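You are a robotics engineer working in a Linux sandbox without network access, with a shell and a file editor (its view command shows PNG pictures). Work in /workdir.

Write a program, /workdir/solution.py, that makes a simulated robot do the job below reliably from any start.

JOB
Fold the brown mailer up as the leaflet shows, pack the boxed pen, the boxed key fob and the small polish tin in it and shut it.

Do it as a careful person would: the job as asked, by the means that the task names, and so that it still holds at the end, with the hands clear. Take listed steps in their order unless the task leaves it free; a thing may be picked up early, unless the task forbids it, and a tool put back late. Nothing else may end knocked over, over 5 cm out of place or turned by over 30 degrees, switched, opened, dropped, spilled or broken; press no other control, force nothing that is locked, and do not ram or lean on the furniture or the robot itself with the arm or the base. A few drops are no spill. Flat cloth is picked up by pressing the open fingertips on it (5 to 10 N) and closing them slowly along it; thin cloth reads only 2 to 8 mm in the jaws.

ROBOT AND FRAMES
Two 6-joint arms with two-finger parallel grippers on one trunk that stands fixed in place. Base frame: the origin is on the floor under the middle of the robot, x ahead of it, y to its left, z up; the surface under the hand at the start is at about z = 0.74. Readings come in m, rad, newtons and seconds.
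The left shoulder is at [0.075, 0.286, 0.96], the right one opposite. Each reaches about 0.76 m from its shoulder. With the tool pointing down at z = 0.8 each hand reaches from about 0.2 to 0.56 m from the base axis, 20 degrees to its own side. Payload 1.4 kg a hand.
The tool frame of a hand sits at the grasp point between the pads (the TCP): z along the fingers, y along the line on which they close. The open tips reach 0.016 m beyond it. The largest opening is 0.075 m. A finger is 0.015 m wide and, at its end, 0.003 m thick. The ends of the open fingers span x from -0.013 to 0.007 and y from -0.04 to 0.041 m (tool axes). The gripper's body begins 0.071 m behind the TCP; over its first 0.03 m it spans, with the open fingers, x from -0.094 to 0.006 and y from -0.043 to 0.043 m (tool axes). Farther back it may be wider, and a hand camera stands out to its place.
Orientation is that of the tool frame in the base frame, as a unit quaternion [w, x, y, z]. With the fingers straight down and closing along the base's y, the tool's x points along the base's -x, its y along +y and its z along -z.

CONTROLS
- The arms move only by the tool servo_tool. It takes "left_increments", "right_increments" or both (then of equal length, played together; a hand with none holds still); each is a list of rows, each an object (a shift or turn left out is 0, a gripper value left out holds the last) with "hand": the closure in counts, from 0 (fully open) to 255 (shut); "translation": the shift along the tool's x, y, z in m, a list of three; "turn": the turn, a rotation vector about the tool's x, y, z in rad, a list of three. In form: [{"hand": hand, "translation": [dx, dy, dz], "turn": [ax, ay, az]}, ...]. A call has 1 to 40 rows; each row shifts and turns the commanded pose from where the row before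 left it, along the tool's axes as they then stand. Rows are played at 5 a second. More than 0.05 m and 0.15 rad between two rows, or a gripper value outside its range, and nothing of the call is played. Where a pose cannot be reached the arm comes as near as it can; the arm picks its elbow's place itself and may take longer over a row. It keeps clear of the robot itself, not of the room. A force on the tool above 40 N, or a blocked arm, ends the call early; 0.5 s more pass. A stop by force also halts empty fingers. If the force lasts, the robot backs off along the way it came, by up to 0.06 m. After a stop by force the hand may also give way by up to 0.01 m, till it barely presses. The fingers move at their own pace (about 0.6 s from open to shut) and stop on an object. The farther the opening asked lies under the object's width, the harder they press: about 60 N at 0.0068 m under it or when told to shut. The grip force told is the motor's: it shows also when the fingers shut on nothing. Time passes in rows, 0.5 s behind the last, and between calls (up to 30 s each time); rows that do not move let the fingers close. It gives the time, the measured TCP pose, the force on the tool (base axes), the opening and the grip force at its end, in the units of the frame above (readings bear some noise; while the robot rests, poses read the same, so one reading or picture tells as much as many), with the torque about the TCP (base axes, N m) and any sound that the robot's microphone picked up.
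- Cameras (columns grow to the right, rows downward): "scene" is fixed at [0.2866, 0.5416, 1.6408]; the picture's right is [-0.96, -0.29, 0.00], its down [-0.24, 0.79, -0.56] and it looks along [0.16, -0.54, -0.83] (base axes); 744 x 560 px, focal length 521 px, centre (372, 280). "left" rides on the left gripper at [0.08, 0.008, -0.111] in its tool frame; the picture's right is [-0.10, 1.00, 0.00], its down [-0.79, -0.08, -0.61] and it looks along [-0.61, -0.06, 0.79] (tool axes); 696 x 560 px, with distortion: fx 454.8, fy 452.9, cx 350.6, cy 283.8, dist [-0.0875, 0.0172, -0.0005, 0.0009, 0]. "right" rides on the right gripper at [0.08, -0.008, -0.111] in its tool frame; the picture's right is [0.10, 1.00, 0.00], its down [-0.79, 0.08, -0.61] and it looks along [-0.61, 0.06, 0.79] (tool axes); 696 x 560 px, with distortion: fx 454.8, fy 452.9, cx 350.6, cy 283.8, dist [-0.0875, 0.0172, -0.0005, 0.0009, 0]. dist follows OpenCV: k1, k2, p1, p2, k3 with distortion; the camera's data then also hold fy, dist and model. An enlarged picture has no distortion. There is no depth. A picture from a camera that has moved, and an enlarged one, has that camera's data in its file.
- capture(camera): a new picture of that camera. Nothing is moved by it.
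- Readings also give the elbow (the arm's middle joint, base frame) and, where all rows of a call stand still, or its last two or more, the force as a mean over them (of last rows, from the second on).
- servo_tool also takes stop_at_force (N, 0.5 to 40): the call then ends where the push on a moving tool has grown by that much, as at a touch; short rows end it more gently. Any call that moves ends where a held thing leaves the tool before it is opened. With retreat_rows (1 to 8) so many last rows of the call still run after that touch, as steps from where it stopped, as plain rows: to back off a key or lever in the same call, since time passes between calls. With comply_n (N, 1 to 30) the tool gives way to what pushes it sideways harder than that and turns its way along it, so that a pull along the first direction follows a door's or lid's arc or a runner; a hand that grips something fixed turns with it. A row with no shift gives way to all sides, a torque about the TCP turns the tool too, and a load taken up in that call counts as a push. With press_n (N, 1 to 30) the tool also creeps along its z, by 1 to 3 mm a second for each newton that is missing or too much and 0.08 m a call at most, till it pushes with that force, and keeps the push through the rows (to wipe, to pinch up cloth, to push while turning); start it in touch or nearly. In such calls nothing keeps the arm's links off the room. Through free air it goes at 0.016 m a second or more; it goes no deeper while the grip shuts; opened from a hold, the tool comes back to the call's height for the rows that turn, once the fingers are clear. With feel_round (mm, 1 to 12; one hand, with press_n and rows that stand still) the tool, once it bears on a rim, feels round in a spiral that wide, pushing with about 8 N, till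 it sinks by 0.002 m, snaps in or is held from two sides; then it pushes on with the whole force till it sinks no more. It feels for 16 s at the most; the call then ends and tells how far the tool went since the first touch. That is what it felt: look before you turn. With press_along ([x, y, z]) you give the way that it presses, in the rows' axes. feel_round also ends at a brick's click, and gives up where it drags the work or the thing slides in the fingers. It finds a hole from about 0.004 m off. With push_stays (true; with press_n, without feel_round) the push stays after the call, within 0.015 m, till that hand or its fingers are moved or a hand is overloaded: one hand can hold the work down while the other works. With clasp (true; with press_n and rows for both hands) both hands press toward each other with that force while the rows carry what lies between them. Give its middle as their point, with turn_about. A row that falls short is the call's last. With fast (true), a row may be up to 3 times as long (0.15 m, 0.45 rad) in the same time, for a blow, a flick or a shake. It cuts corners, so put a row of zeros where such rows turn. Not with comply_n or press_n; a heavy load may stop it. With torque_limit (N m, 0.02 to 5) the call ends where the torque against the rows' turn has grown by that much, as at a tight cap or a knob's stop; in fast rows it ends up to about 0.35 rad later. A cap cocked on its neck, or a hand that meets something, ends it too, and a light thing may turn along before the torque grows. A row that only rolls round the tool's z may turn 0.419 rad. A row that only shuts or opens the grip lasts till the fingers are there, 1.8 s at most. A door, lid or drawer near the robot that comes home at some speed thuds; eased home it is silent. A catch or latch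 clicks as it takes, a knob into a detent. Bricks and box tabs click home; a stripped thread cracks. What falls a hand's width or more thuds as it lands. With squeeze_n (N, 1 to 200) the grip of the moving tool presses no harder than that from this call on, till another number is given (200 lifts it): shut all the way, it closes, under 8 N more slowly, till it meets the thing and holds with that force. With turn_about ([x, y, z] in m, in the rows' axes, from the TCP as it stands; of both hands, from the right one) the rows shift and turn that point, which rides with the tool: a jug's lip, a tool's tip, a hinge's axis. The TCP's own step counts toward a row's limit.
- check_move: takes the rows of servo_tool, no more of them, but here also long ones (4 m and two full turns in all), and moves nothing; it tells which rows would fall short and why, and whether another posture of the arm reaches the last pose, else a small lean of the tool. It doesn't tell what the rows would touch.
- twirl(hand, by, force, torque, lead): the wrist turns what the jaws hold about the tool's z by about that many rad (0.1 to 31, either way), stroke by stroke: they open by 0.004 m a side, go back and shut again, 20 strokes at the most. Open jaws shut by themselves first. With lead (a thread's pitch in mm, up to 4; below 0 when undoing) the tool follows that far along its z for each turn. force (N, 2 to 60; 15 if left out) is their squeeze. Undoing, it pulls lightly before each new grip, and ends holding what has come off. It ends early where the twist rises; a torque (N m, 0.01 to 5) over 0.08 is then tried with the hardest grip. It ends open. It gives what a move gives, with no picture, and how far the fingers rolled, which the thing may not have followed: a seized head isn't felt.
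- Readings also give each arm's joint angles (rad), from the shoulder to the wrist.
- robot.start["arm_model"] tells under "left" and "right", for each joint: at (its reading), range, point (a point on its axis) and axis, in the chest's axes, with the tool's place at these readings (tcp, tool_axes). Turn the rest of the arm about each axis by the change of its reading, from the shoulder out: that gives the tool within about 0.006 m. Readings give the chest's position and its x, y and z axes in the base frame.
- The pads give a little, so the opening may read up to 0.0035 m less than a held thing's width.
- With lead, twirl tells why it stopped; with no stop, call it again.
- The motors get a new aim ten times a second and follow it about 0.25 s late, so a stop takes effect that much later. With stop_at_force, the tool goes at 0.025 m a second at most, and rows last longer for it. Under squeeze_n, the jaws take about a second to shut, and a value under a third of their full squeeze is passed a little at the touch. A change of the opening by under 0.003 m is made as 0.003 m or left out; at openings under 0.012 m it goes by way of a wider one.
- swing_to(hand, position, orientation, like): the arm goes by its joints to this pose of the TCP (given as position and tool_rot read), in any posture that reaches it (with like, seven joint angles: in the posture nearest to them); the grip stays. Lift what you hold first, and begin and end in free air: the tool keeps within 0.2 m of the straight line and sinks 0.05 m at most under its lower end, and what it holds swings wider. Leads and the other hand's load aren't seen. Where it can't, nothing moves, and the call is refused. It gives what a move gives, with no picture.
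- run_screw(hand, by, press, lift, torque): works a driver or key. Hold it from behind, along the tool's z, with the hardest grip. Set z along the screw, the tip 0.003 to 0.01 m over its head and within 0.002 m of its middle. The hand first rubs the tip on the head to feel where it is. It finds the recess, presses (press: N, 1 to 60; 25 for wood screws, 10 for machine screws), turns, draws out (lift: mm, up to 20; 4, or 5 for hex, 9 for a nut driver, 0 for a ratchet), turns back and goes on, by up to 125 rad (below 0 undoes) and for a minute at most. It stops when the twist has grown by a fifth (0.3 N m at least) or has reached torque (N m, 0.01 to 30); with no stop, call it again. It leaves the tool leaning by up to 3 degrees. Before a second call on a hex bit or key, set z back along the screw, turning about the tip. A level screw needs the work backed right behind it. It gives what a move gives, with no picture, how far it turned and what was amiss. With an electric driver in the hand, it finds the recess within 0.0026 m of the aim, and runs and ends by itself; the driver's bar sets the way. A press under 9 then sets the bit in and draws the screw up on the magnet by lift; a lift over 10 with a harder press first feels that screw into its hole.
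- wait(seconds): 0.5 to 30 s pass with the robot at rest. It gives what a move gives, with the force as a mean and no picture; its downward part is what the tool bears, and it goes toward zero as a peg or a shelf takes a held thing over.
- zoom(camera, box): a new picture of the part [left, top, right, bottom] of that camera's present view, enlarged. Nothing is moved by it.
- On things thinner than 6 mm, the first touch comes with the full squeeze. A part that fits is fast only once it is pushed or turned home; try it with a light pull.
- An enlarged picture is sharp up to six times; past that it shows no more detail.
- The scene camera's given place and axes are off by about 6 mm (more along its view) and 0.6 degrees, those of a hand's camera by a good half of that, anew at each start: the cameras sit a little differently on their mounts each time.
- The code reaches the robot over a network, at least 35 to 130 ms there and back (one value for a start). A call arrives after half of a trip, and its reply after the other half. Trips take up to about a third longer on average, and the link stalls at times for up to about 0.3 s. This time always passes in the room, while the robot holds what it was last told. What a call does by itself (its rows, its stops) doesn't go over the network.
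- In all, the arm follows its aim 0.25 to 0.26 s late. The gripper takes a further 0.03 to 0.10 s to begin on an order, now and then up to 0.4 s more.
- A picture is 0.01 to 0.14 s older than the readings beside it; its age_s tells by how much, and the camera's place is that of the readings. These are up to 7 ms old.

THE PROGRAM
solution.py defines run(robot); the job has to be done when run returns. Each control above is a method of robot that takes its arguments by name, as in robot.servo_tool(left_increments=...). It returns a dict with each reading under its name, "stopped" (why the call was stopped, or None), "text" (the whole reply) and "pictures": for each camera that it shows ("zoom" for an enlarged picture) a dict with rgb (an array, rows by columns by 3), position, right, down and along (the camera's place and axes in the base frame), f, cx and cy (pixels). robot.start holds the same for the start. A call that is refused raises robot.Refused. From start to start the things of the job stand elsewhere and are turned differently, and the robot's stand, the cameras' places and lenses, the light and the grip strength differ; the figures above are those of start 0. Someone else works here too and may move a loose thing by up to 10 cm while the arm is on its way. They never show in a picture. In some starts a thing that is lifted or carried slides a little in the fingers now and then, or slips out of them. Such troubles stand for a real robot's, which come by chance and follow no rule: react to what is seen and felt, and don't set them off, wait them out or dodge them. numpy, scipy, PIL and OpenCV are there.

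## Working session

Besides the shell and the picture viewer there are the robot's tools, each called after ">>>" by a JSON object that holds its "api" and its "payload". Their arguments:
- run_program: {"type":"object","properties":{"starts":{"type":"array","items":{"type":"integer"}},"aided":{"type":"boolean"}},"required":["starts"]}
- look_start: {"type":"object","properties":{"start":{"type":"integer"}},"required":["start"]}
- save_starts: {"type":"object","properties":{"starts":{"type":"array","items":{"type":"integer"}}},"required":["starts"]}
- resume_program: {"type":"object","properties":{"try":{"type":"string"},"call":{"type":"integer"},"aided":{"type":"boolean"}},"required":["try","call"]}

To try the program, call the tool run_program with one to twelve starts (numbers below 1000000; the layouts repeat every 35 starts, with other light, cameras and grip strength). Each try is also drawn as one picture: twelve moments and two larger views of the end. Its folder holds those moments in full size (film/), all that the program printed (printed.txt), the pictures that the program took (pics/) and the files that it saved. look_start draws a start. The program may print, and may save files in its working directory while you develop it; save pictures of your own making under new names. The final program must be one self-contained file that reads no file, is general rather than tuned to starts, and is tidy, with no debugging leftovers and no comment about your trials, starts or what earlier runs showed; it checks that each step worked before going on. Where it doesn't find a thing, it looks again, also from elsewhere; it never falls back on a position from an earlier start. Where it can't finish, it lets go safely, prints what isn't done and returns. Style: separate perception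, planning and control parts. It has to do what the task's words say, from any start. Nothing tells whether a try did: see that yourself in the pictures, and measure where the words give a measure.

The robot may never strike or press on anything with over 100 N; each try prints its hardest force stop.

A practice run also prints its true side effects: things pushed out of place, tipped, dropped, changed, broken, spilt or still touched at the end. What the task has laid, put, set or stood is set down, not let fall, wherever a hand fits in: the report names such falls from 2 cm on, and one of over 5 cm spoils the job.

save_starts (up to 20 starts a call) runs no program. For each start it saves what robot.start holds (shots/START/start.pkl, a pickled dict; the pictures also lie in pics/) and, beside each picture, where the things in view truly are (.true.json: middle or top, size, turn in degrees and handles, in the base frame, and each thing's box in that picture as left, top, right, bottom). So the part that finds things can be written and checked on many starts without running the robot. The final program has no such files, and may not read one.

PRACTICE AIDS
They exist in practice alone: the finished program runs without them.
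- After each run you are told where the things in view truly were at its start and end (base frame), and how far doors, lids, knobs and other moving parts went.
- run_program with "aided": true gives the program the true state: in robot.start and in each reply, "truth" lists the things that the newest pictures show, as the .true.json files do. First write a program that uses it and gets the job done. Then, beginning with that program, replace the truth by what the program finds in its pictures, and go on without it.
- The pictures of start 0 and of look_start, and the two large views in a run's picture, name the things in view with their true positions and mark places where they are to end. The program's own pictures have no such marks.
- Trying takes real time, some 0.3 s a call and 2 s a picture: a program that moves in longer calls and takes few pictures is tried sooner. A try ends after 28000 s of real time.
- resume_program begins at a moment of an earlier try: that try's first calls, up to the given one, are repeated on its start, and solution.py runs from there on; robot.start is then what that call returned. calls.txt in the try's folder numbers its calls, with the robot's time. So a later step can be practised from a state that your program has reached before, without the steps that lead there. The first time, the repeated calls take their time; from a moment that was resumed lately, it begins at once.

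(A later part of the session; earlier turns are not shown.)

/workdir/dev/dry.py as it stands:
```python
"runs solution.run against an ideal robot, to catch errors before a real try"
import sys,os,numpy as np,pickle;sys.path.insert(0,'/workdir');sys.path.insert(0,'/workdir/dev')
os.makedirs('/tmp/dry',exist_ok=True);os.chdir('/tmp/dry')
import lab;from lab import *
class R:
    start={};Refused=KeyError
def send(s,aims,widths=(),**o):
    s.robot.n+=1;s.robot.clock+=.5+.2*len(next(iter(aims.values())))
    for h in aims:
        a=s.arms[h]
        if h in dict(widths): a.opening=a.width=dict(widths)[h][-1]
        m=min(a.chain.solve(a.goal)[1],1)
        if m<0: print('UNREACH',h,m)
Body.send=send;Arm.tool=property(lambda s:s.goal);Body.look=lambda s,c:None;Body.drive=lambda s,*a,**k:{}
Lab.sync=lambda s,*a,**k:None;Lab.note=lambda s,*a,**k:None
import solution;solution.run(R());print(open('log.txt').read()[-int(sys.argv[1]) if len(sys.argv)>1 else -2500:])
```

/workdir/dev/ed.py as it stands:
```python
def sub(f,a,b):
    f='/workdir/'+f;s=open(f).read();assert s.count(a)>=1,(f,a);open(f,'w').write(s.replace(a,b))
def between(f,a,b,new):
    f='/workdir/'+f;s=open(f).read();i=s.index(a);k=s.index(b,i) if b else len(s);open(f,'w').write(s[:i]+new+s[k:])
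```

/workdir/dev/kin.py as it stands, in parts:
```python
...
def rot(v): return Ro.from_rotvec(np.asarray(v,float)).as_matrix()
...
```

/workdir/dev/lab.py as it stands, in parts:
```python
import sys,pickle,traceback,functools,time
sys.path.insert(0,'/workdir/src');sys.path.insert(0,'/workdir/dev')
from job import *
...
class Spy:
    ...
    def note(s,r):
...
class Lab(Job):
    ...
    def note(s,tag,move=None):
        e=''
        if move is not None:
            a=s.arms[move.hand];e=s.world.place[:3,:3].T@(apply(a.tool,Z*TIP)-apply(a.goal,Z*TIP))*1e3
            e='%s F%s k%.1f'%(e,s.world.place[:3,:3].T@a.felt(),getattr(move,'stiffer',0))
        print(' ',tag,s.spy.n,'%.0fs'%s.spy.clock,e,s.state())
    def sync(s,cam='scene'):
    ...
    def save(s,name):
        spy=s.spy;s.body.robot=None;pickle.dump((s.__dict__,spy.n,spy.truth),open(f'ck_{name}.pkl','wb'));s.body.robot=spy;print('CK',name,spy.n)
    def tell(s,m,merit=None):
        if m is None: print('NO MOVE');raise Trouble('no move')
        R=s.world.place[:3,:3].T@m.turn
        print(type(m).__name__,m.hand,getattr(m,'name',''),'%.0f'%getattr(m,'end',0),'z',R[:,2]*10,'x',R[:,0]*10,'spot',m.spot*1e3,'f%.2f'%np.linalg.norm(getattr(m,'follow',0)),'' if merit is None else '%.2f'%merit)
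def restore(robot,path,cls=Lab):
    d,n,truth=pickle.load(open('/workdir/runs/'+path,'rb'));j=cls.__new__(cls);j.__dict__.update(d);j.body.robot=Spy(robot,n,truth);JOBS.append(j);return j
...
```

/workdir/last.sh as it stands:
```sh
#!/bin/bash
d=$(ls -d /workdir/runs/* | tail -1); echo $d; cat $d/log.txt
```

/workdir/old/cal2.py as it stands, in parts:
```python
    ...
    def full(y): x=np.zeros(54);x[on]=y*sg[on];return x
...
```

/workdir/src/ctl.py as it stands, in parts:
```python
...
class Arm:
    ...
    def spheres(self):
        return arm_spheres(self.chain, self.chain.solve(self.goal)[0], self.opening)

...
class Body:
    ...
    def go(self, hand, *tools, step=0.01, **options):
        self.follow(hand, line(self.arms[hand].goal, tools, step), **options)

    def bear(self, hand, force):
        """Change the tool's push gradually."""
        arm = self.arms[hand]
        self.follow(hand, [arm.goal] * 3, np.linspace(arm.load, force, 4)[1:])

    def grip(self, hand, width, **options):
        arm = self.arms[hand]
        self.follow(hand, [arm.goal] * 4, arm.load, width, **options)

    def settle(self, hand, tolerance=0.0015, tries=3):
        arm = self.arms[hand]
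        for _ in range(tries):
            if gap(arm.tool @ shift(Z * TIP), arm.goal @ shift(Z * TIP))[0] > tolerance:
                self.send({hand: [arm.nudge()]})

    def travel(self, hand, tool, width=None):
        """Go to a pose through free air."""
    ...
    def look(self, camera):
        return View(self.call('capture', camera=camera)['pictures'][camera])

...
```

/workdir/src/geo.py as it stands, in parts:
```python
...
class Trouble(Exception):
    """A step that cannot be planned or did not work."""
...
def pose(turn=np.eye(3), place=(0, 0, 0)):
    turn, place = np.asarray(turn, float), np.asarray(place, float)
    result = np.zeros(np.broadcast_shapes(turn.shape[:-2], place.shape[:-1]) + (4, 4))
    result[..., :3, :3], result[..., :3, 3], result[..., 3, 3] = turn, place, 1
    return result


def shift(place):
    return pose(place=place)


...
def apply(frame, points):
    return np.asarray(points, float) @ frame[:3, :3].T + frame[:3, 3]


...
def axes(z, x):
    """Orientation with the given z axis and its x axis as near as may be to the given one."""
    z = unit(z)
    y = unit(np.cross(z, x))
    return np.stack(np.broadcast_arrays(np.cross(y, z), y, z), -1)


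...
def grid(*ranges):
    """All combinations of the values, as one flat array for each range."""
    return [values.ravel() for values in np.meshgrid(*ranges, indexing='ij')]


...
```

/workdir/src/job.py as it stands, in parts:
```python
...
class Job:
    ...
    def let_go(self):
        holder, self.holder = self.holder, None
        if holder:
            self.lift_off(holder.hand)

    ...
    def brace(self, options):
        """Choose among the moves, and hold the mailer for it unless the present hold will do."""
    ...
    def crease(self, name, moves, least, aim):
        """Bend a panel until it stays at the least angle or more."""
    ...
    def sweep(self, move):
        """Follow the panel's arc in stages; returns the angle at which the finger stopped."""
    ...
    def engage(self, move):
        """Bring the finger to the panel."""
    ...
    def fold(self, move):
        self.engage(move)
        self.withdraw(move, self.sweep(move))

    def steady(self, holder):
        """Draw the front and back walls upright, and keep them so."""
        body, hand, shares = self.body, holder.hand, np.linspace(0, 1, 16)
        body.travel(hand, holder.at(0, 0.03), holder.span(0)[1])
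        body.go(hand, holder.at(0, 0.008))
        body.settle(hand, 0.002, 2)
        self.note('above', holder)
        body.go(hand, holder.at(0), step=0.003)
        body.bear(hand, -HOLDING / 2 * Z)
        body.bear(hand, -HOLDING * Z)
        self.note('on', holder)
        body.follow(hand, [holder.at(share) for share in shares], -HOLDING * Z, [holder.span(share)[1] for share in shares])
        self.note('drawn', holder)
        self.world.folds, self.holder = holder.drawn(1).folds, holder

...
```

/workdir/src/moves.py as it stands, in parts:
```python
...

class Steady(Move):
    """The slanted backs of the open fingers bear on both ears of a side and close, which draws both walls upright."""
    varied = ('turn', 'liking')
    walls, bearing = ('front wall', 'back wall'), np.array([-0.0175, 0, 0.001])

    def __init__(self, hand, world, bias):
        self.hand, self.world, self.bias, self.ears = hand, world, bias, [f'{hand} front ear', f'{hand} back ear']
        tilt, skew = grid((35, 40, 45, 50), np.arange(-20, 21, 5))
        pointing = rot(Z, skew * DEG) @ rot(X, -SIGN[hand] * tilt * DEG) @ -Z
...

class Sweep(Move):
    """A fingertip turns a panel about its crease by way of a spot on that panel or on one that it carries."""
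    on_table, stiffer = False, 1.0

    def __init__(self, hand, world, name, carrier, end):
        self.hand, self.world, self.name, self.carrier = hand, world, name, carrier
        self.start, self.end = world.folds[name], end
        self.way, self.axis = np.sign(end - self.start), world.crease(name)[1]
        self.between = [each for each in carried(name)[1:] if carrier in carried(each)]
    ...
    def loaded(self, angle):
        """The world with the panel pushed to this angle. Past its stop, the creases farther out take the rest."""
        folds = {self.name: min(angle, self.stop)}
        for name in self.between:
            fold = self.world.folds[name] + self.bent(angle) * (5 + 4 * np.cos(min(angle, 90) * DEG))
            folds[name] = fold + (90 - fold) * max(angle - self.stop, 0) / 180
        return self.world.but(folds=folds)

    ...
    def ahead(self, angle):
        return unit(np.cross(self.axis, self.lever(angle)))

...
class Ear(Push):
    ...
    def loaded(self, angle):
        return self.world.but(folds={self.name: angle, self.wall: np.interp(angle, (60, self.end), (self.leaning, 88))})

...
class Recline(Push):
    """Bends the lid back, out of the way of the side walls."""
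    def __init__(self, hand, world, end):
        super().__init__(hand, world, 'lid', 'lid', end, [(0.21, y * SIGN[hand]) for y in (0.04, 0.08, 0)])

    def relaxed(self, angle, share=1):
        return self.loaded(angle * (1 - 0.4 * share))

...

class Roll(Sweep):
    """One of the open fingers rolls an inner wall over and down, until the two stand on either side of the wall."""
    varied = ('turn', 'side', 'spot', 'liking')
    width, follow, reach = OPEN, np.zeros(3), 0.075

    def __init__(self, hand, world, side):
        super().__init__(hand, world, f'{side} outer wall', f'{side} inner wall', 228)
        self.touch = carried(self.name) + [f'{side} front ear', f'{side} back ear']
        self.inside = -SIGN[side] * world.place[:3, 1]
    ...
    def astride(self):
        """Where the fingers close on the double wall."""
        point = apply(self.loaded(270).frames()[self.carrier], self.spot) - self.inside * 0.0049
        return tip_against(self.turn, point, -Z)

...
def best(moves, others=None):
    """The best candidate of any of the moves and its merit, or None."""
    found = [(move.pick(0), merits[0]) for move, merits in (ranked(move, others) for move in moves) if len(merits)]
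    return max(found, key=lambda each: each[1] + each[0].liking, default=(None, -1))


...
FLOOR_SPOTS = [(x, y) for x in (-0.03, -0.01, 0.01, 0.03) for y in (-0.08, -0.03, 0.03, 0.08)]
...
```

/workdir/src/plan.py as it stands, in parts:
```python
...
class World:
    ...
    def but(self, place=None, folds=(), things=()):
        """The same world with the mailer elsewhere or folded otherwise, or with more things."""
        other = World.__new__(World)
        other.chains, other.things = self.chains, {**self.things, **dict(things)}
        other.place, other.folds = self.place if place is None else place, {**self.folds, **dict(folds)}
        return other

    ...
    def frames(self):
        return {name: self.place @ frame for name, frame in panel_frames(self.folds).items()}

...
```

```bash
cd /workdir; cp -r src /tmp/src_steady; cat > /tmp/e.py <<'EOF'
import sys;sys.path.insert(0,'/workdir/dev')
from ed import *
between('src/moves.py','class Steady(Move):','class Sweep(Move):','')
sub('src/moves.py','''[(0.21, y * SIGN[hand]) for y in (0.04, 0.08, 0)])''','''[(0.22, y * SIGN[hand]) for y in (0, 0.04, 0.08)])''')
sub('src/moves.py','''        return self.loaded(angle * (1 - 0.4 * share))''','''        return self.loaded(angle * (1 - 0.8 * share))''')
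sub('src/moves.py','''class Roll(Sweep):''','''class Tug(Sweep):
    """The fingers take an ear by its faces and draw its wall upright."""
    varied = ('turn', 'spot', 'liking')
    width, follow, reach = 0.034, np.zeros(3), 0.05

    def __init__(self, hand, world, wall):
        ear, way = f'{hand} {wall.split()[0]} ear', 1 if wall == 'back wall' else -1
        super().__init__(hand, world.but(folds={ear: 88}), wall, ear, max(world.folds[wall] + 1, 92))
        self.between, self.touch = [], [f'{hand} front ear', f'{hand} back ear']
        pitch, lean, facing, y = grid(np.arange(-60, 61, 5), (-6, 0, 6), (1, -1), (0.126, 0.134))
        self.turn = world.place[:3, :3] @ rot(X, lean * DEG) @ rot(Y, pitch * DEG) @ axes(-Z, facing[:, None] * X)
        self.spot = np.c_[np.full(len(y), 0.107 * way), y * SIGN[hand], np.full(len(y), CARD / 2)]
        self.liking = -0.002 * np.abs(pitch) - 0.02 * np.abs(lean) - 10 * (y - 0.126)

    def at(self, world):
        return pose(self.turn, apply(world.frames()[self.carrier], self.spot)) @ shift(-Z * TIP)

    def clear(self, world):
        return shift(Z * 0.04) @ self.at(world)

    def push(self, angle):
        return 2.5 * self.ahead(angle) - 10 * Z

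    def exits(self):
        return self.world, self.loaded(self.end)


class Roll(Sweep):''')
between('src/job.py','    def steady(self, holder):',None,'''    def plan(self, move):
        """The best candidate of the move that keeps clear of the other arm where it is."""
        move, _ = best([move], self.arms[OTHER[move.hand]].spheres())
        self.tell(move)
        return move

    def tug(self, hand, wall, meanwhile=None):
        body = self.body
        move = self.plan(Tug(hand, self.world, wall))
        body.travel(hand, move.clear(move.world), move.width)
        body.settle(hand, 0.003, 1)
        body.go(hand, move.at(move.world))
        body.pinch(hand, 20)
        self.note('grasp %.4f' % self.arms[hand].width, move)
        body.bear(hand, -6 * Z)
        angles = np.linspace(move.start, move.end, 8)
        body.follow(hand, [move.at(move.loaded(angle)) for angle in angles], [move.push(angle) for angle in angles])
        self.note('drawn', move)
        self.world.folds[wall] = 91
        if meanwhile:
            meanwhile()
        body.bear(hand, np.zeros(3))
        body.grip(hand, move.width, squeeze_n=200)
        body.go(hand, move.clear(move.loaded(move.end)))
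        self.sync(hand)
        self.note('off', move)

    def roll(self, move):
        """Roll an inner wall over the ears and pinch the double wall."""
        body, side = self.body, move.hand
        self.engage(move)
        if self.sweep(move) != move.end:
            raise Trouble(f'the {side} inner wall is stuck')
        body.go(side, move.astride(), step=0.005)
        self.note('astride', move)
        body.pinch(side, 25)
        self.note('pinch %.4f' % self.arms[side].width, move)
        self.world.folds = move.loaded(270).folds
''')
sub('src/ctl.py','''    def settle(self, hand''','''    def pinch(self, hand, squeeze):
        """Shut the fingers with that force."""
        arm = self.arms[hand]
        self.follow(hand, [arm.goal] * 6, arm.load, 0, squeeze_n=squeeze)
        arm.opening = arm.width

    def settle(self, hand''')
EOF
python3 /tmp/e.py
cat > solution.py <<'EOF'
import sys; sys.path.insert(0,'/workdir/dev')
from lab import *
@quiet
def run(robot):
    j=restore(robot,'052_start17/ck_side.pkl');w=j.world;b=j.body
    j.let_go()
    j.tug('left','back wall',lambda:j.fold(j.plan(Recline('right',w.but(),-14))))
    j.tug('left','front wall')
    j.save('tugged')
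    j.crease('left outer wall',wall_moves,38,58);j.save('sides')
    m=j.brace([(Roll('right',w.but(),'right'),FLOOR_SPOTS)]);j.tell(m);j.roll(m)
    b.bear('right',-10*Z);j.let_go();j.sync();j.m=m;j.save('pinched')
    j.tug('left','front wall');j.tug('left','back wall');j.save('upright')
    m2=j.plan(Roll('left',w.but(),'left'));j.roll(m2);j.m2=m2;j.save('both')
    b.look('left')
    b.bear('right',0*Z);b.grip('right',.03,squeeze_n=200);j.note('open',m);b.pinch('right',25);j.note('pinch',m)
    b.look('right')
    for h in HANDS: b.grip(h,.06,squeeze_n=200);j.note('open',m)
    j.save('open')
EOF
python3 dev/dry.py
```

```text
Tug left back wall 92 z [ 8.2  0.  -5.7] x [-5.7 -0.  -8.2] spot [107.  134.    1.5] f0.00 
Recline right lid -14 z [ 7.7  5.9 -2.5] x [ 2.7 -6.6 -7. ] spot [220.   0.   3.] f0.18 
Tug left front wall 92 z [ 3.4  0.  -9.4] x [-9.4  0.  -3.4] spot [-107.   134.     1.5] f0.00 
CK tugged 382
Press right  0 z [ 3.9  1.7 -9.1] x [-8.8 -2.2 -4.2] spot [-10. -30.   3.] f0.00 0.88
Hook left left outer wall 30 z [ 2.6 -2.3 -9.4] x [-9.7 -0.6 -2.5] spot [-30. 249.   0.] f0.90 
Press right  0 z [ 1.8  5.8 -7.9] x [-9.6 -0.8 -2.8] spot [-30.  30.   3.] f0.00 0.30
Hook left left outer wall 109 z [ 2.2 -4.8 -8.5] x [-9.7 -1.7 -1.5] spot [-30. 249.   0.] f0.15 
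CK sides 413
Press left  0 z [ 3.4 -2.5 -9.1] x [-9.4 -0.4 -3.4] spot [-10.  30.   3.] f0.00 0.56
Roll right right outer wall 228 z [ 4.2  0.  -9.1] x [-9.1 -0.  -4.2] spot [   0. -231.    0.] f0.00 
CK pinched 436
Tug left front wall 92 z [ 3.4  0.  -9.4] x [-9.4  0.  -3.4] spot [-107.   134.     1.5] f0.00 
Tug left back wall 92 z [ 7.7  0.  -6.4] x [-6.4  0.  -7.7] spot [107.  126.    1.5] f0.00 
CK upright 452
Roll left left outer wall 228 z [ 6.4 -0.  -7.7] x [-7.7 -0.  -6.4] spot [  0. 231.   0.] f0.00 
CK both 465
CK open 470
real 7
```

>>> {"api": "resume_program", "payload": {"try": "runs/052_start17", "call": 356, "aided": true}}

```text
start 17: the program ran to its end; ended at 896 s after 173 calls; force stops 0; side effects: mb box right inner is still touched; mb box left inner is still touched; picture: runs/067_start17/film.png
truly, at the start (base frame, m): brown mailer middle [0.341, 0.09, 0.741], turned -69.0 degrees; boxed pen middle [0.413, -0.265, 0.766], turned -139.0 degrees; brown mailer inside top [0.345, 0.092, 0.743], turned -69.0 degrees; boxed key fob middle [0.37, -0.329, 0.766], turned -139.0 degrees; small polish tin middle [0.29, -0.226, 0.766], turned -139.0 degrees; brown mailer front wall middle [0.251, 0.055, 0.741], turned to 0.0 degrees (shut 90.0, open 0.0); order board middle [0.365, -0.267, 0.749], turned -139.0 degrees; brown mailer right front ear middle [0.299, -0.064, 0.741], turned to -0.0 degrees (shut 90.0, open 0.0); brown mailer right outer wall middle [0.392, -0.039, 0.741], turned to 0.0 degrees (shut 90.0, open 0.0); brown mailer left front ear middle [0.206, 0.174, 0.741], turned to -0.0 degrees (shut 90.0, open 0.0); brown mailer right inner wall middle [0.42, -0.111, 0.741], turned to 0.0 degrees (shut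 90.0, open 0.0); brown mailer right wall top middle [0.406, -0.076, 0.741], turned to 0.0 degrees (shut 90.0, open 0.0); brown mailer back wall middle [0.432, 0.125, 0.741], turned to -0.0 degrees (shut 90.0, open 0.0); brown mailer left outer wall middle [0.291, 0.219, 0.741], turned to 0.0 degrees (shut 90.0, open 0.0); brown mailer right back ear middle [0.477, 0.006, 0.741], turned to 0.0 degrees (shut 90.0, open 0.0); brown mailer left wall top middle [0.276, 0.256, 0.741], turned to 0.0 degrees (shut 90.0, open 0.0)
truly, at the end (base frame, m): brown mailer middle [0.431, 0.159, 0.741], turned -80.0 degrees; boxed pen middle [0.413, -0.265, 0.766], turned -139.0 degrees; brown mailer inside top [0.435, 0.16, 0.743], turned -80.0 degrees; boxed key fob middle [0.37, -0.329, 0.766], turned -139.0 degrees; brown mailer left outer wall middle [0.414, 0.262, 0.777], turned to 88.4 degrees (shut 90.0, open 0.0); brown mailer right outer wall middle [0.449, 0.056, 0.777], turned to 88.3 degrees (shut 90.0, open 0.0); brown mailer left inner wall middle [0.417, 0.241, 0.786], turned to 94.9 degrees (shut 90.0, open 0.0); brown mailer right inner wall middle [0.445, 0.078, 0.787], turned to 102.5 degrees (shut 90.0, open 0.0); brown mailer right wall top middle [0.449, 0.058, 0.815], turned to 47.6 degrees (shut 90.0, open 0.0); brown mailer left front ear middle [0.378, 0.252, 0.778], turned to 89.3 degrees (shut 90.0, open 0.0); brown mailer left wall top middle [0.414, 0.26, 0.814], turned to 57.6 degrees (shut 90.0, open 0.0); brown mailer right front ear middle [0.412, 0.054, 0.778], turned to 89.3 degrees (shut 90.0, open 0.0); brown mailer right lid wing middle [0.53, 0.056, 0.872], turned to -0.1 degrees (shut 90.0, open 0.0); brown mailer front wall middle [0.368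, 0.148, 0.777], turned to 85.0 degrees (shut 90.0, open 0.0); brown mailer back wall middle [0.496, 0.17, 0.777], turned to 83.0 degrees (shut 90.0, open 0.0); brown mailer left lid wing middle [0.489, 0.29, 0.872], turned to 1.3 degrees (shut 90.0, open 0.0)
truly, parts that move: brown mailer front wall turns from 90 (shut) to 0 (open) degrees: 0 at the start, 0 to 91.3 on the way, 85 at the end; brown mailer right front ear turns from 90 (shut) to 0 (open) degrees: -0 at the start, -0 to 91.7 on the way, 89.3 at the end; brown mailer right outer wall turns from 90 (shut) to 0 (open) degrees: 0 at the start, 0 to 90.5 on the way, 88.3 at the end; brown mailer left front ear turns from 90 (shut) to 0 (open) degrees: -0 at the start, -0 to 90 on the way, 89.3 at the end; brown mailer right inner wall turns from 90 (shut) to 0 (open) degrees: 0 at the start, 0 to 121.6 on the way, 102.5 at the end; brown mailer right wall top turns from 90 (shut) to 0 (open) degrees: 0 at the start, 0 to 60.7 on the way, 47.6 at the end; brown mailer back wall turns from 90 (shut) to 0 (open) degrees: -0 at the start, -0 to 92.2 on the way, 83 at the end; brown mailer left outer wall turns from 90 (shut) to 0 (open) degrees: 0 at the start, 0 to 90.3 on the way, 88.4 at the end
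```

```bash
cd /workdir; ./last.sh | cut -c1-190
```

```text
/workdir/runs/067_start17
Tug left back wall 92 z [ 8.2  0.  -5.7] x [-5.7 -0.  -8.2] spot [107.  134.    1.5] f0.00 
  grasp 0.0023 362 635s [-0.9  3.8  3.1] F[ 3.2 -0.3 -3.3] k1.0 (0.433 0.157 0.742 y8 t0) FW=77 BW=70 L=9 LFE=89 LBE=90 RFE=87 RBE~80 ROW=44 RWT=18
  drawn 364 638s [-6.5  2.8 -4. ] F[  0.4  -0.1 -13.2] k1.0 (0.432 0.156 0.742 y9 t0) FW=77 BW=92 L=9 LFE=89 LBE=88 RFE=87 RBE~80 ROW~42 RWT=18
Recline right lid -14 z [ 7.7  5.9 -2.5] x [ 2.7 -6.6 -7. ] spot [220.   0.   3.] f0.18 
  in 369 649s [-0.3  1.5  5. ] F[ 2.2  0.9 -0.6] k1.0 (0.432 0.156 0.742 y9 t0) FW=77 BW=92 L=9 LFE=89 LBE=88 RFE=87 RBE=88 ROW~42 RWT~18
  stage 370 650s [-1.5  2.   5.4] F[ 5.8  3.4 -3. ] k1.0 (0.432 0.156 0.742 y9 t0) FW=77 BW=92 L=-4 LFE=89 LBE=88 RFE=87 RBE=88 ROW~42 RWT~18
  stage 371 651s [-2.3  2.5  5.8] F[ 6.5  3.6 -3.3] k1.6 (0.433 0.157 0.742 y9 t0) FW=77 BW=92 L=-10 LFE=89 LBE=88 RFE=87 RBE=88 ROW~42 RWT~18
  off 373 655s [-0.4 -0.6 -6.9] F[ 0.8  0.7 -0.1] k2.2 (0.433 0.157 0.741 y9 t0) FW=77 BW=92 L=-2 LFE=89 LBE=88 RFE=87 RBE=88 ROW~42 RWT~18
  off 378 660s [2.1 0.2 3.8] F[-0.9 -0.4 -0.5] k1.0 (0.432 0.157 0.741 y10 t0) FW=77 BW=76 LFE=89 LBE=81 RFE=87 RBE=80 ROW~42 RWT~18
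Tug left front wall 92 z [  0.   0. -10.] x [-10.  -0.   0.] spot [-107.   126.     1.5] f0.00 
  grasp 0.0023 381 669s [-2.1 -0.3  0.2] F[-0.3  0.3 -0.5] k1.0 (0.431 0.157 0.742 y9 t0) FW=77 BW=76 LFE=89 LBE=81 RFE=86 RBE=80 ROW~42 RWT~18
  drawn 383 672s [-3.9  0.1  0.6] F[  2.8  -0.6 -12.5] k1.0 (0.431 0.157 0.742 y9 t0) FW=88 BW=76 LFE=89 LBE=81 RFE~86 RBE=80 ROW~42 RWT~18
  off 388 677s [-1.3 -0.3  0.4] F[-0.2  0.4 -0.8] k1.0 (0.431 0.157 0.741 y9 t0) FW=84 BW=76 LFE=89 LBE=81 RFE=86 RBE=80 ROW~42 RWT~18
CK tugged 388
Press right  0 z [ 4.   1.4 -9.1] x [-8.9 -1.8 -4.2] spot [-10. -30.   3.] f0.00 1.20
Hook left left outer wall 30 z [ 0.  -2.4 -9.7] x [-10.   0.   0.] spot [-30. 249.   0.] f0.90 
  in 402 699s [-1.1  3.4  2.2] F[-0.2 -4.6 -2.8] k1.0 (0.431 0.157 0.741 y9 t0) FW=84 BW=76 LFE=89 LBE=81 RFE=86 RBE=80 ROW=42 RWT=18
  stage 403 702s [  3.2 -14.2  -7.1] F[-0.7  1.  -3. ] k1.0 (0.431 0.157 0.741 y9 t0) FW=84 BW=76 LFE=89 LBE=81 LIW=-2 RFE=86 RBE=80 ROW=42 RWT=18
  off 405 705s [ 2.1  1.4 -0.3] F[-0.3  0.2 -0.1] k1.0 (0.431 0.157 0.741 y9 t0) FW=84 BW=76 LFE=89 LBE=81 LIW=-2 RFE=86 RBE=80 ROW=42 RWT=18
Hook left left outer wall 30 z [ 0.  -2.4 -9.7] x [-10.   0.   0.] spot [-30. 249.   0.] f0.90 
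  in 415 714s [-0.8  3.4  2.1] F[-0.3 -4.6 -3.1] k1.0 (0.431 0.157 0.741 y9 t0) FW=84 BW=76 LFE=89 LBE=81 LIW=-2 RFE=86 RBE=80 ROW=42 RWT=18
  stage 416 717s [  2.2 -14.5  -6.5] F[-0.9  1.2 -3.5] k1.0 (0.431 0.157 0.741 y9 t0) FW=84 BW=76 LFE=89 LBE=81 RFE=86 RBE=80 ROW=42 RWT=18
  off 418 720s [2.4 1.6 0. ] F[-0.3  0.3 -0.6] k1.0 (0.431 0.157 0.741 y9 t0) FW=84 BW=76 LFE=89 LBE=81 RFE=86 RBE=80 ROW=42 RWT=18
Hook left left outer wall 30 z [ 0.  -2.4 -9.7] x [-10.   0.   0.] spot [-30. 249.   0.] f0.90 
  in 429 730s [-0.6  3.8  2. ] F[-0.3 -4.7 -3.3] k1.0 (0.431 0.157 0.741 y9 t0) FW=84 BW=76 LFE=89 LBE=81 RFE=86 RBE=80 ROW=42 RWT=18
  stage 430 733s [-2.  -4.  -3.9] F[-0.5 -0.9 -3.4] k1.0 (0.431 0.157 0.741 y9 t0) FW=84 BW=76 LFE=89 LBE=81 LOW=16 LWT=30 LIW=14 RFE=86 RBE=80 ROW=42 RWT=18
  off 432 737s [0.1 2.4 0. ] F[-0.3  0.1 -0.6] k1.2 (0.431 0.157 0.741 y9 t0) FW=84 BW=76 LFE=89 LBE=81 LWT=9 RFE=86 RBE=80 ROW=42 RWT=18
Press right  0 z [ 2.1  5.7 -7.9] x [-9.2  3.8  0.3] spot [-10.  30.   3.] f0.00 0.32
Hook left left outer wall 109 z [-1.3 -5.1 -8.5] x [-9.9  0.   1.5] spot [  0. 249.   0.] f0.15 
  in 447 756s [-3.2  0.1 -1.7] F[-0.4 -1.5 -0.4] k1.0 (0.431 0.157 0.741 y9 t0) FW=84 BW=76 LFE=89 LBE=81 LWT=9 RFE=86 RBE=80 ROW=42 RWT~18
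  stage 448 758s [-3.6  1.7 -0.1] F[ 0.2 -0.5  1.5] k1.0 (0.431 0.157 0.741 y9 t0) FW=84 BW=76 LFE=89 LBE=81 LOW=17 LWT=21 LIW=7 RFE=86 RBE=80 ROW=42 RWT~18
  stage 449 760s [-4.2  1.4  0.3] F[-0.4 -1.5 -0.9] k1.2 (0.431 0.157 0.741 y9 t0) FW=84 BW=76 LFE=89 LBE=81 LOW=35 LWT=22 LIW=7 RFE=86 RBE=80 ROW=42 RWT~18
  stage 450 761s [-4.6  1.7  0.6] F[-0.4 -1.9 -2. ] k1.3 (0.431 0.157 0.741 y9 t0) FW=84 BW=76 LFE=89 LBE=81 LOW=50 LWT=22 LIW=7 RFE=86 RBE=80 ROW=42 RWT~18
  stage 451 763s [-4.  -0.2  1.1] F[-0.3 -1.5 -1.7] k1.5 (0.431 0.157 0.741 y9 t0) FW=84 BW=76 LFE=89 LBE=82 LOW=66 LWT=22 LIW=7 RFE=86 RBE=80 ROW=42 RWT~18
  stage 452 765s [-0.6 -2.2  2.2] F[-0.5 -0.7 -0.6] k1.4 (0.431 0.157 0.741 y9 t0) FW=84 BW=74 LFE=89 LBE=87 LOW=82 LWT=21 LIW=7 RFE=86 RBE=80 ROW~42 RWT~18
  stage 453 766s [ 1.1 -2.5  2.1] F[-0.8 -0.9 -1.6] k1.1 (0.431 0.157 0.741 y9 t0) FW=84 BW=74 LFE=90 LBE=92 LOW=90 LWT=24 LIW=9 RFE=86 RBE=80 ROW~42 RWT~18
  settled 455 768s [ 2.  -1.9  0.3] F[-0.5 -0.8 -1.7] k1.0 (0.431 0.157 0.741 y9 t0) FW=84 BW=74 LFE=90 LBE=92 LOW=90 LWT=24 LIW=9 RFE=86 RBE=80 ROW~42 RWT~18
  off 457 772s [-1.6  2.   0.1] F[-0.7 -0.8 -1.1] k1.0 (0.431 0.157 0.741 y9 t0) FW=84 BW=74 LFE=89 LBE=81 LOW=46 LWT=12 RFE=86 RBE=80 ROW=42 RWT~18
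CK sides 459
Press left  0 z [ 2.1 -0.4 -9.8] x [-9.2 -3.4 -1.9] spot [-10.  30.   3.] f0.00 0.69
Roll right right outer wall 228 z [ 3.4 -0.  -9.4] x [-9.4  0.  -3.4] spot [   0. -231.    0.] f0.00 
  in 472 800s [-0.5 -2.6  2.3] F[-0.5  0.2  0.1] k1.0 (0.431 0.158 0.741 y9 t0) FW=84 BW=74 L~-2 LFE=89 LBE=81 LOW=46 LWT=12 RFE=86 RBE~80 ROW=47 RWT=18
  stage 473 802s [0.3 4.2 4.6] F[ 0.3  0.2 -1.2] k1.0 (0.431 0.158 0.741 y9 t0) FW=84 BW=74 L~-3 LFE=89 LBE=81 LOW=46 LWT=12 RFE~86 RBE=82 ROW=69 RWT=20 RIW=2
  stage 474 804s [ 0.6 -0.9  2.5] F[-0.4  0.5  0.1] k0.5 (0.431 0.158 0.741 y9 t0) FW=84 BW=73 L~-2 LFE=89 LBE=81 LOW=46 LWT~12 RFE=89 RBE=88 ROW=87 RWT=23 RIW=3
  stage 475 806s [-0.5  0.7  1.3] F[-0.   0.8 -0.8] k0.6 (0.431 0.158 0.741 y9 t0) FW=84 BW=73 L~-2 LFE=89 LBE=81 LOW=46 LWT~12 RFE=90 RBE=94 ROW=90 RWT=36 RIW=9
  stage 476 807s [-0.4 -1.2  5.4] F[ 0.5  0.8 -2.4] k0.6 (0.431 0.158 0.741 y9 t0) FW=84 BW=73 L~-2 LFE=89 LBE=81 LOW=46 LWT~12 RFE=90 RBE=97 ROW=90 RWT=51 RIW=13
  stage 477 809s [-0.1 -0.1  2.8] F[-0.7 -0.5 -1. ] k1.0 (0.431 0.158 0.741 y9 t0) FW=84 BW=73 L~-2 LFE=89 LBE=81 LOW=46 LWT~12 RFE=90 RBE=98 ROW=90 RWT=55 RIW=39
  stage 478 811s [ 0.4 -2.8  3.9] F[-0.8 -0.5 -2.5] k1.2 (0.431 0.158 0.741 y9 t0) FW=84 BW=73 L~-2 LFE=89 LBE=81 LOW=46 LWT~12 RFE=92 RBE=94 ROW=90 RWT=39 RIW=82
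  stage 479 812s [ 1.5  4.8 14.9] F[ 0.7 -2.5 -4.6] k1.3 (0.431 0.158 0.741 y9 t0) FW=84 BW=73 L~-2 LFE=89 LBE=81 LOW=46 LWT~12 RFE=90 RBE=92 ROW=90 RWT=34 RIW=93
  settled 481 814s [ 2.   2.4 14.4] F[ 0.5 -2.9 -2.1] k1.8 (0.431 0.158 0.741 y9 t0) FW=84 BW=73 L~-2 LFE=89 LBE=81 LOW=46 LWT~12 RFE=89 RBE=89 ROW=89 RWT=33 RIW=97
  astride 482 815s [ 7.4 12.  14.3] F[ 0.  -2.  -1.2] k1.8 (0.431 0.158 0.741 y9 t0) FW=84 BW=73 L~-2 LFE=89 LBE=81 LOW=46 LWT~12 RFE=89 RBE=89 ROW=89 RWT=32 RIW=98
  pinch 0.0441 483 818s [10.  14.7 14.8] F[-0.3 -1.2 -2.4] k1.8 (0.431 0.158 0.741 y9 t0) FW=84 BW=74 L~-3 LFE=89 LBE=81 LOW=46 LWT~12 RFE=90 RBE=89 ROW=89 RWT=28 RIW=109
CK pinched 487
Tug left front wall 92 z [  0.   0. -10.] x [-10.  -0.   0.] spot [-107.   126.     1.5] f0.00 
  grasp 0.0025 490 831s [-2.   0.4 -0.2] F[-0.5  0.2 -0.5] k1.0 (0.431 0.158 0.741 y9 t0) FW=84 BW=78 L~-2 LFE=89 LBE=81 LOW=45 LWT=12 RFE=90 RBE=89 ROW=90 RWT=37 RIW=113
  drawn 492 835s [-1.6  0.2 -0.8] F[  2.9  -1.  -11.9] k1.0 (0.431 0.158 0.741 y9 t0) FW=91 BW=79 L~-2 LFE=89 LBE=81 LOW=45 LWT=12 RFE=90 RBE=90 ROW=90 RWT=42 RIW=115
  off 497 839s [-1.   0.7 -1.7] F[-0.3  0.3  0.3] k1.0 (0.432 0.158 0.741 y9 t0) FW~85 BW=81 L~-2 LFE=89 LBE=81 LOW=45 LWT=12 RFE=90 RBE=90 ROW=90 RWT=53 RIW=121
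Tug left back wall 92 z [ 7.7  0.  -6.4] x [-6.4  0.  -7.7] spot [107.  126.    1.5] f0.00 
  grasp 0.0023 501 849s [-2.6  0.4  1.6] F[ 2.   1.2 -2.3] k1.0 (0.431 0.159 0.741 y9 t0) FW~86 BW=82 L~-2 LFE=89 LBE=90 LOW=45 LWT=12 RFE=90 RBE=90 ROW=90 RWT=60 RIW=120
  drawn 503 853s [ 5.  -1.2  6. ] F[-5.3  1.  -8.3] k1.0 (0.431 0.159 0.741 y10 t0) FW~86 BW=82 L~-2 LFE=89 LBE=90 LOW=45 LWT=12 RFE=90 RBE=90 ROW=90 RWT=60 RIW=120
  off 508 857s [1.9 1.5 1.5] F[-1.  -0.1 -0.1] k1.0 (0.431 0.159 0.741 y10 t0) FW~86 BW~83 L~-3 LFE=89 LBE=81 LOW=45 LWT=12 RFE=90 RBE=90 ROW=90 RWT=60 RIW=119
CK upright 508
Roll left left outer wall 228 z [ 2.6  0.  -9.7] x [-9.7 -0.  -2.6] spot [  0. 231.   0.] f0.00 
  in 513 868s [-1.2  4.4 -1.3] F[-0.2 -0.8  0.7] k1.0 (0.431 0.159 0.741 y10 t0) FW=86 BW=82 LFE~89 LBE~81 LOW=49 LWT=12 RFE=90 RBE=90 ROW=90 RWT=60 RIW=119
  stage 514 870s [-0.9  1.5 -1.1] F[-0.3 -0.7  0.5] k1.0 (0.431 0.159 0.742 y10 t0) FW~86 BW=82 L~-2 LFE~89 LBE~81 LOW=70 LWT=13 LIW=2 RFE=90 RBE=90 ROW=90 RWT=60 RIW=119
  stage 515 872s [-0.5 -1.4  2.5] F[ 0.4 -1.1 -1.9] k1.4 (0.431 0.159 0.741 y10 t0) FW~85 BW=82 L~-2 LFE~89 LBE~81 LOW=87 LWT=15 LIW=3 RFE=90 RBE=90 ROW=90 RWT=60 RIW=119
  stage 516 873s [-1.3 -1.7  1.3] F[ 0.5 -1.8 -5.1] k1.3 (0.431 0.159 0.741 y10 t0) FW~85 BW~82 L~-3 LFE=90 LBE=90 LOW=90 LWT=27 LIW=10 RFE=90 RBE=90 ROW=90 RWT=60 RIW=119
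  stage 517 875s [-1.1 -2.6  1.4] F[ 0.1 -0.6 -3.6] k1.2 (0.431 0.159 0.741 y10 t0) FW~85 BW~82 L~-3 LFE=90 LBE=90 LOW=90 LWT=50 LIW=13 RFE=90 RBE=90 ROW=90 RWT=60 RIW=119
  stage 518 876s [-1.1 -3.2  0.5] F[ 0.1  0.6 -3.2] k1.2 (0.431 0.159 0.741 y10 t0) FW~85 BW~82 L~-3 LFE=90 LBE=90 LOW=90 LWT=68 LIW=21 RFE=90 RBE=90 ROW=90 RWT=61 RIW=119
  stage 519 878s [-0.7 -2.1  1. ] F[-0.4  0.8 -3.4] k1.3 (0.431 0.159 0.741 y10 t0) FW~85 BW~83 L~-2 LFE=90 LBE=90 LOW=90 LWT=69 LIW=47 RFE=90 RBE=90 ROW=90 RWT=61 RIW=119
  stage 520 880s [-0.4  1.9 -0.3] F[-0.9  1.  -2.2] k1.4 (0.431 0.159 0.741 y10 t0) FW~86 BW~83 LFE=90 LBE=90 LOW=90 LWT=69 LIW=78 RFE=90 RBE=90 ROW=90 RWT=61 RIW=119
  settled 520 880s [-0.4  1.9 -0.3] F[-0.9  1.  -2.2] k1.3 (0.431 0.159 0.741 y10 t0) FW~86 BW~83 LFE=90 LBE=90 LOW=90 LWT=69 LIW=78 RFE=90 RBE=90 ROW=90 RWT=61 RIW=119
  astride 521 881s [1.2 0.3 4.5] F[ 0.6  0.7 -3.4] k1.3 (0.431 0.159 0.741 y10 t0) FW~86 BW~83 LFE=90 LBE=90 LOW=90 LWT=68 LIW=78 RFE=90 RBE=90 ROW=90 RWT=61 RIW=119
  pinch 0.0087 522 886s [ 1.4 -0.6  2.4] F[-0.6 -0.5 -1.4] k1.3 (0.431 0.159 0.741 y10 t0) FW~86 BW~83 LFE=90 LBE=90 LOW=90 LWT=69 LIW=111 RFE=90 RBE=90 ROW=90 RWT=61 RIW=119
CK both 522
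  open 525 889s [9.4 0.7 7.5] F[ 1.   1.4 -8.3] k1.8 (0.431 0.159 0.741 y10 t0) FW~85 BW~83 LFE=90 LBE=90 LOW=90 LWT=69 LIW=111 RFE=90 RBE=90 ROW=90 RWT=53 RIW=112
  pinch 526 892s [9.7 0.7 7.5] F[ 1.   1.4 -8.3] k1.8 (0.431 0.159 0.742 y10 t0) FW~86 BW~83 L~-2 LFE=90 LBE=90 LOW=90 LWT=69 LIW=111 RFE=90 RBE=90 ROW=90 RWT=58 RIW=122
  open 528 894s [9.7 0.6 7.4] F[ 1.   1.4 -8.2] k1.8 (0.431 0.159 0.742 y10 t0) FW~86 BW~83 L~-2 LFE=89 LBE=89 LOW=88 LWT=58 LIW=95 RFE=90 RBE=90 ROW=90 RWT=58 RIW=121
  open 529 896s [10.   0.7  7.5] F[ 1.   1.4 -8.2] k1.8 (0.431 0.159 0.741 y10 t0) FW~86 BW~82 LFE=89 LBE=89 LOW=88 LWT=58 LIW=95 RFE=89 RBE=89 ROW=88 RWT=48 RIW=102
CK open 529
real 370
```

```bash
cd /workdir; ls runs/067_start17/pics | tail -6; python3 - <<'EOF'
from PIL import Image
import glob
a=Image.open(sorted(glob.glob('/workdir/runs/067_start17/pics/*left.png'))[-1]);b=Image.open(sorted(glob.glob('/workdir/runs/061_start17/pics/*right.png'))[-2])
W=Image.new('RGB',(1400,700));W.paste(a,(0,0));W.paste(b.crop((300,330,440,470)).resize((700,700),Image.BICUBIC).point(lambda v:min(255,int(v*1.8))),(700,0));W.save('/tmp/m.png')
EOF
```

```text
561_scene.json
561_scene.png
576_left.json
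576_left.png
580_right.json
580_right.png
```

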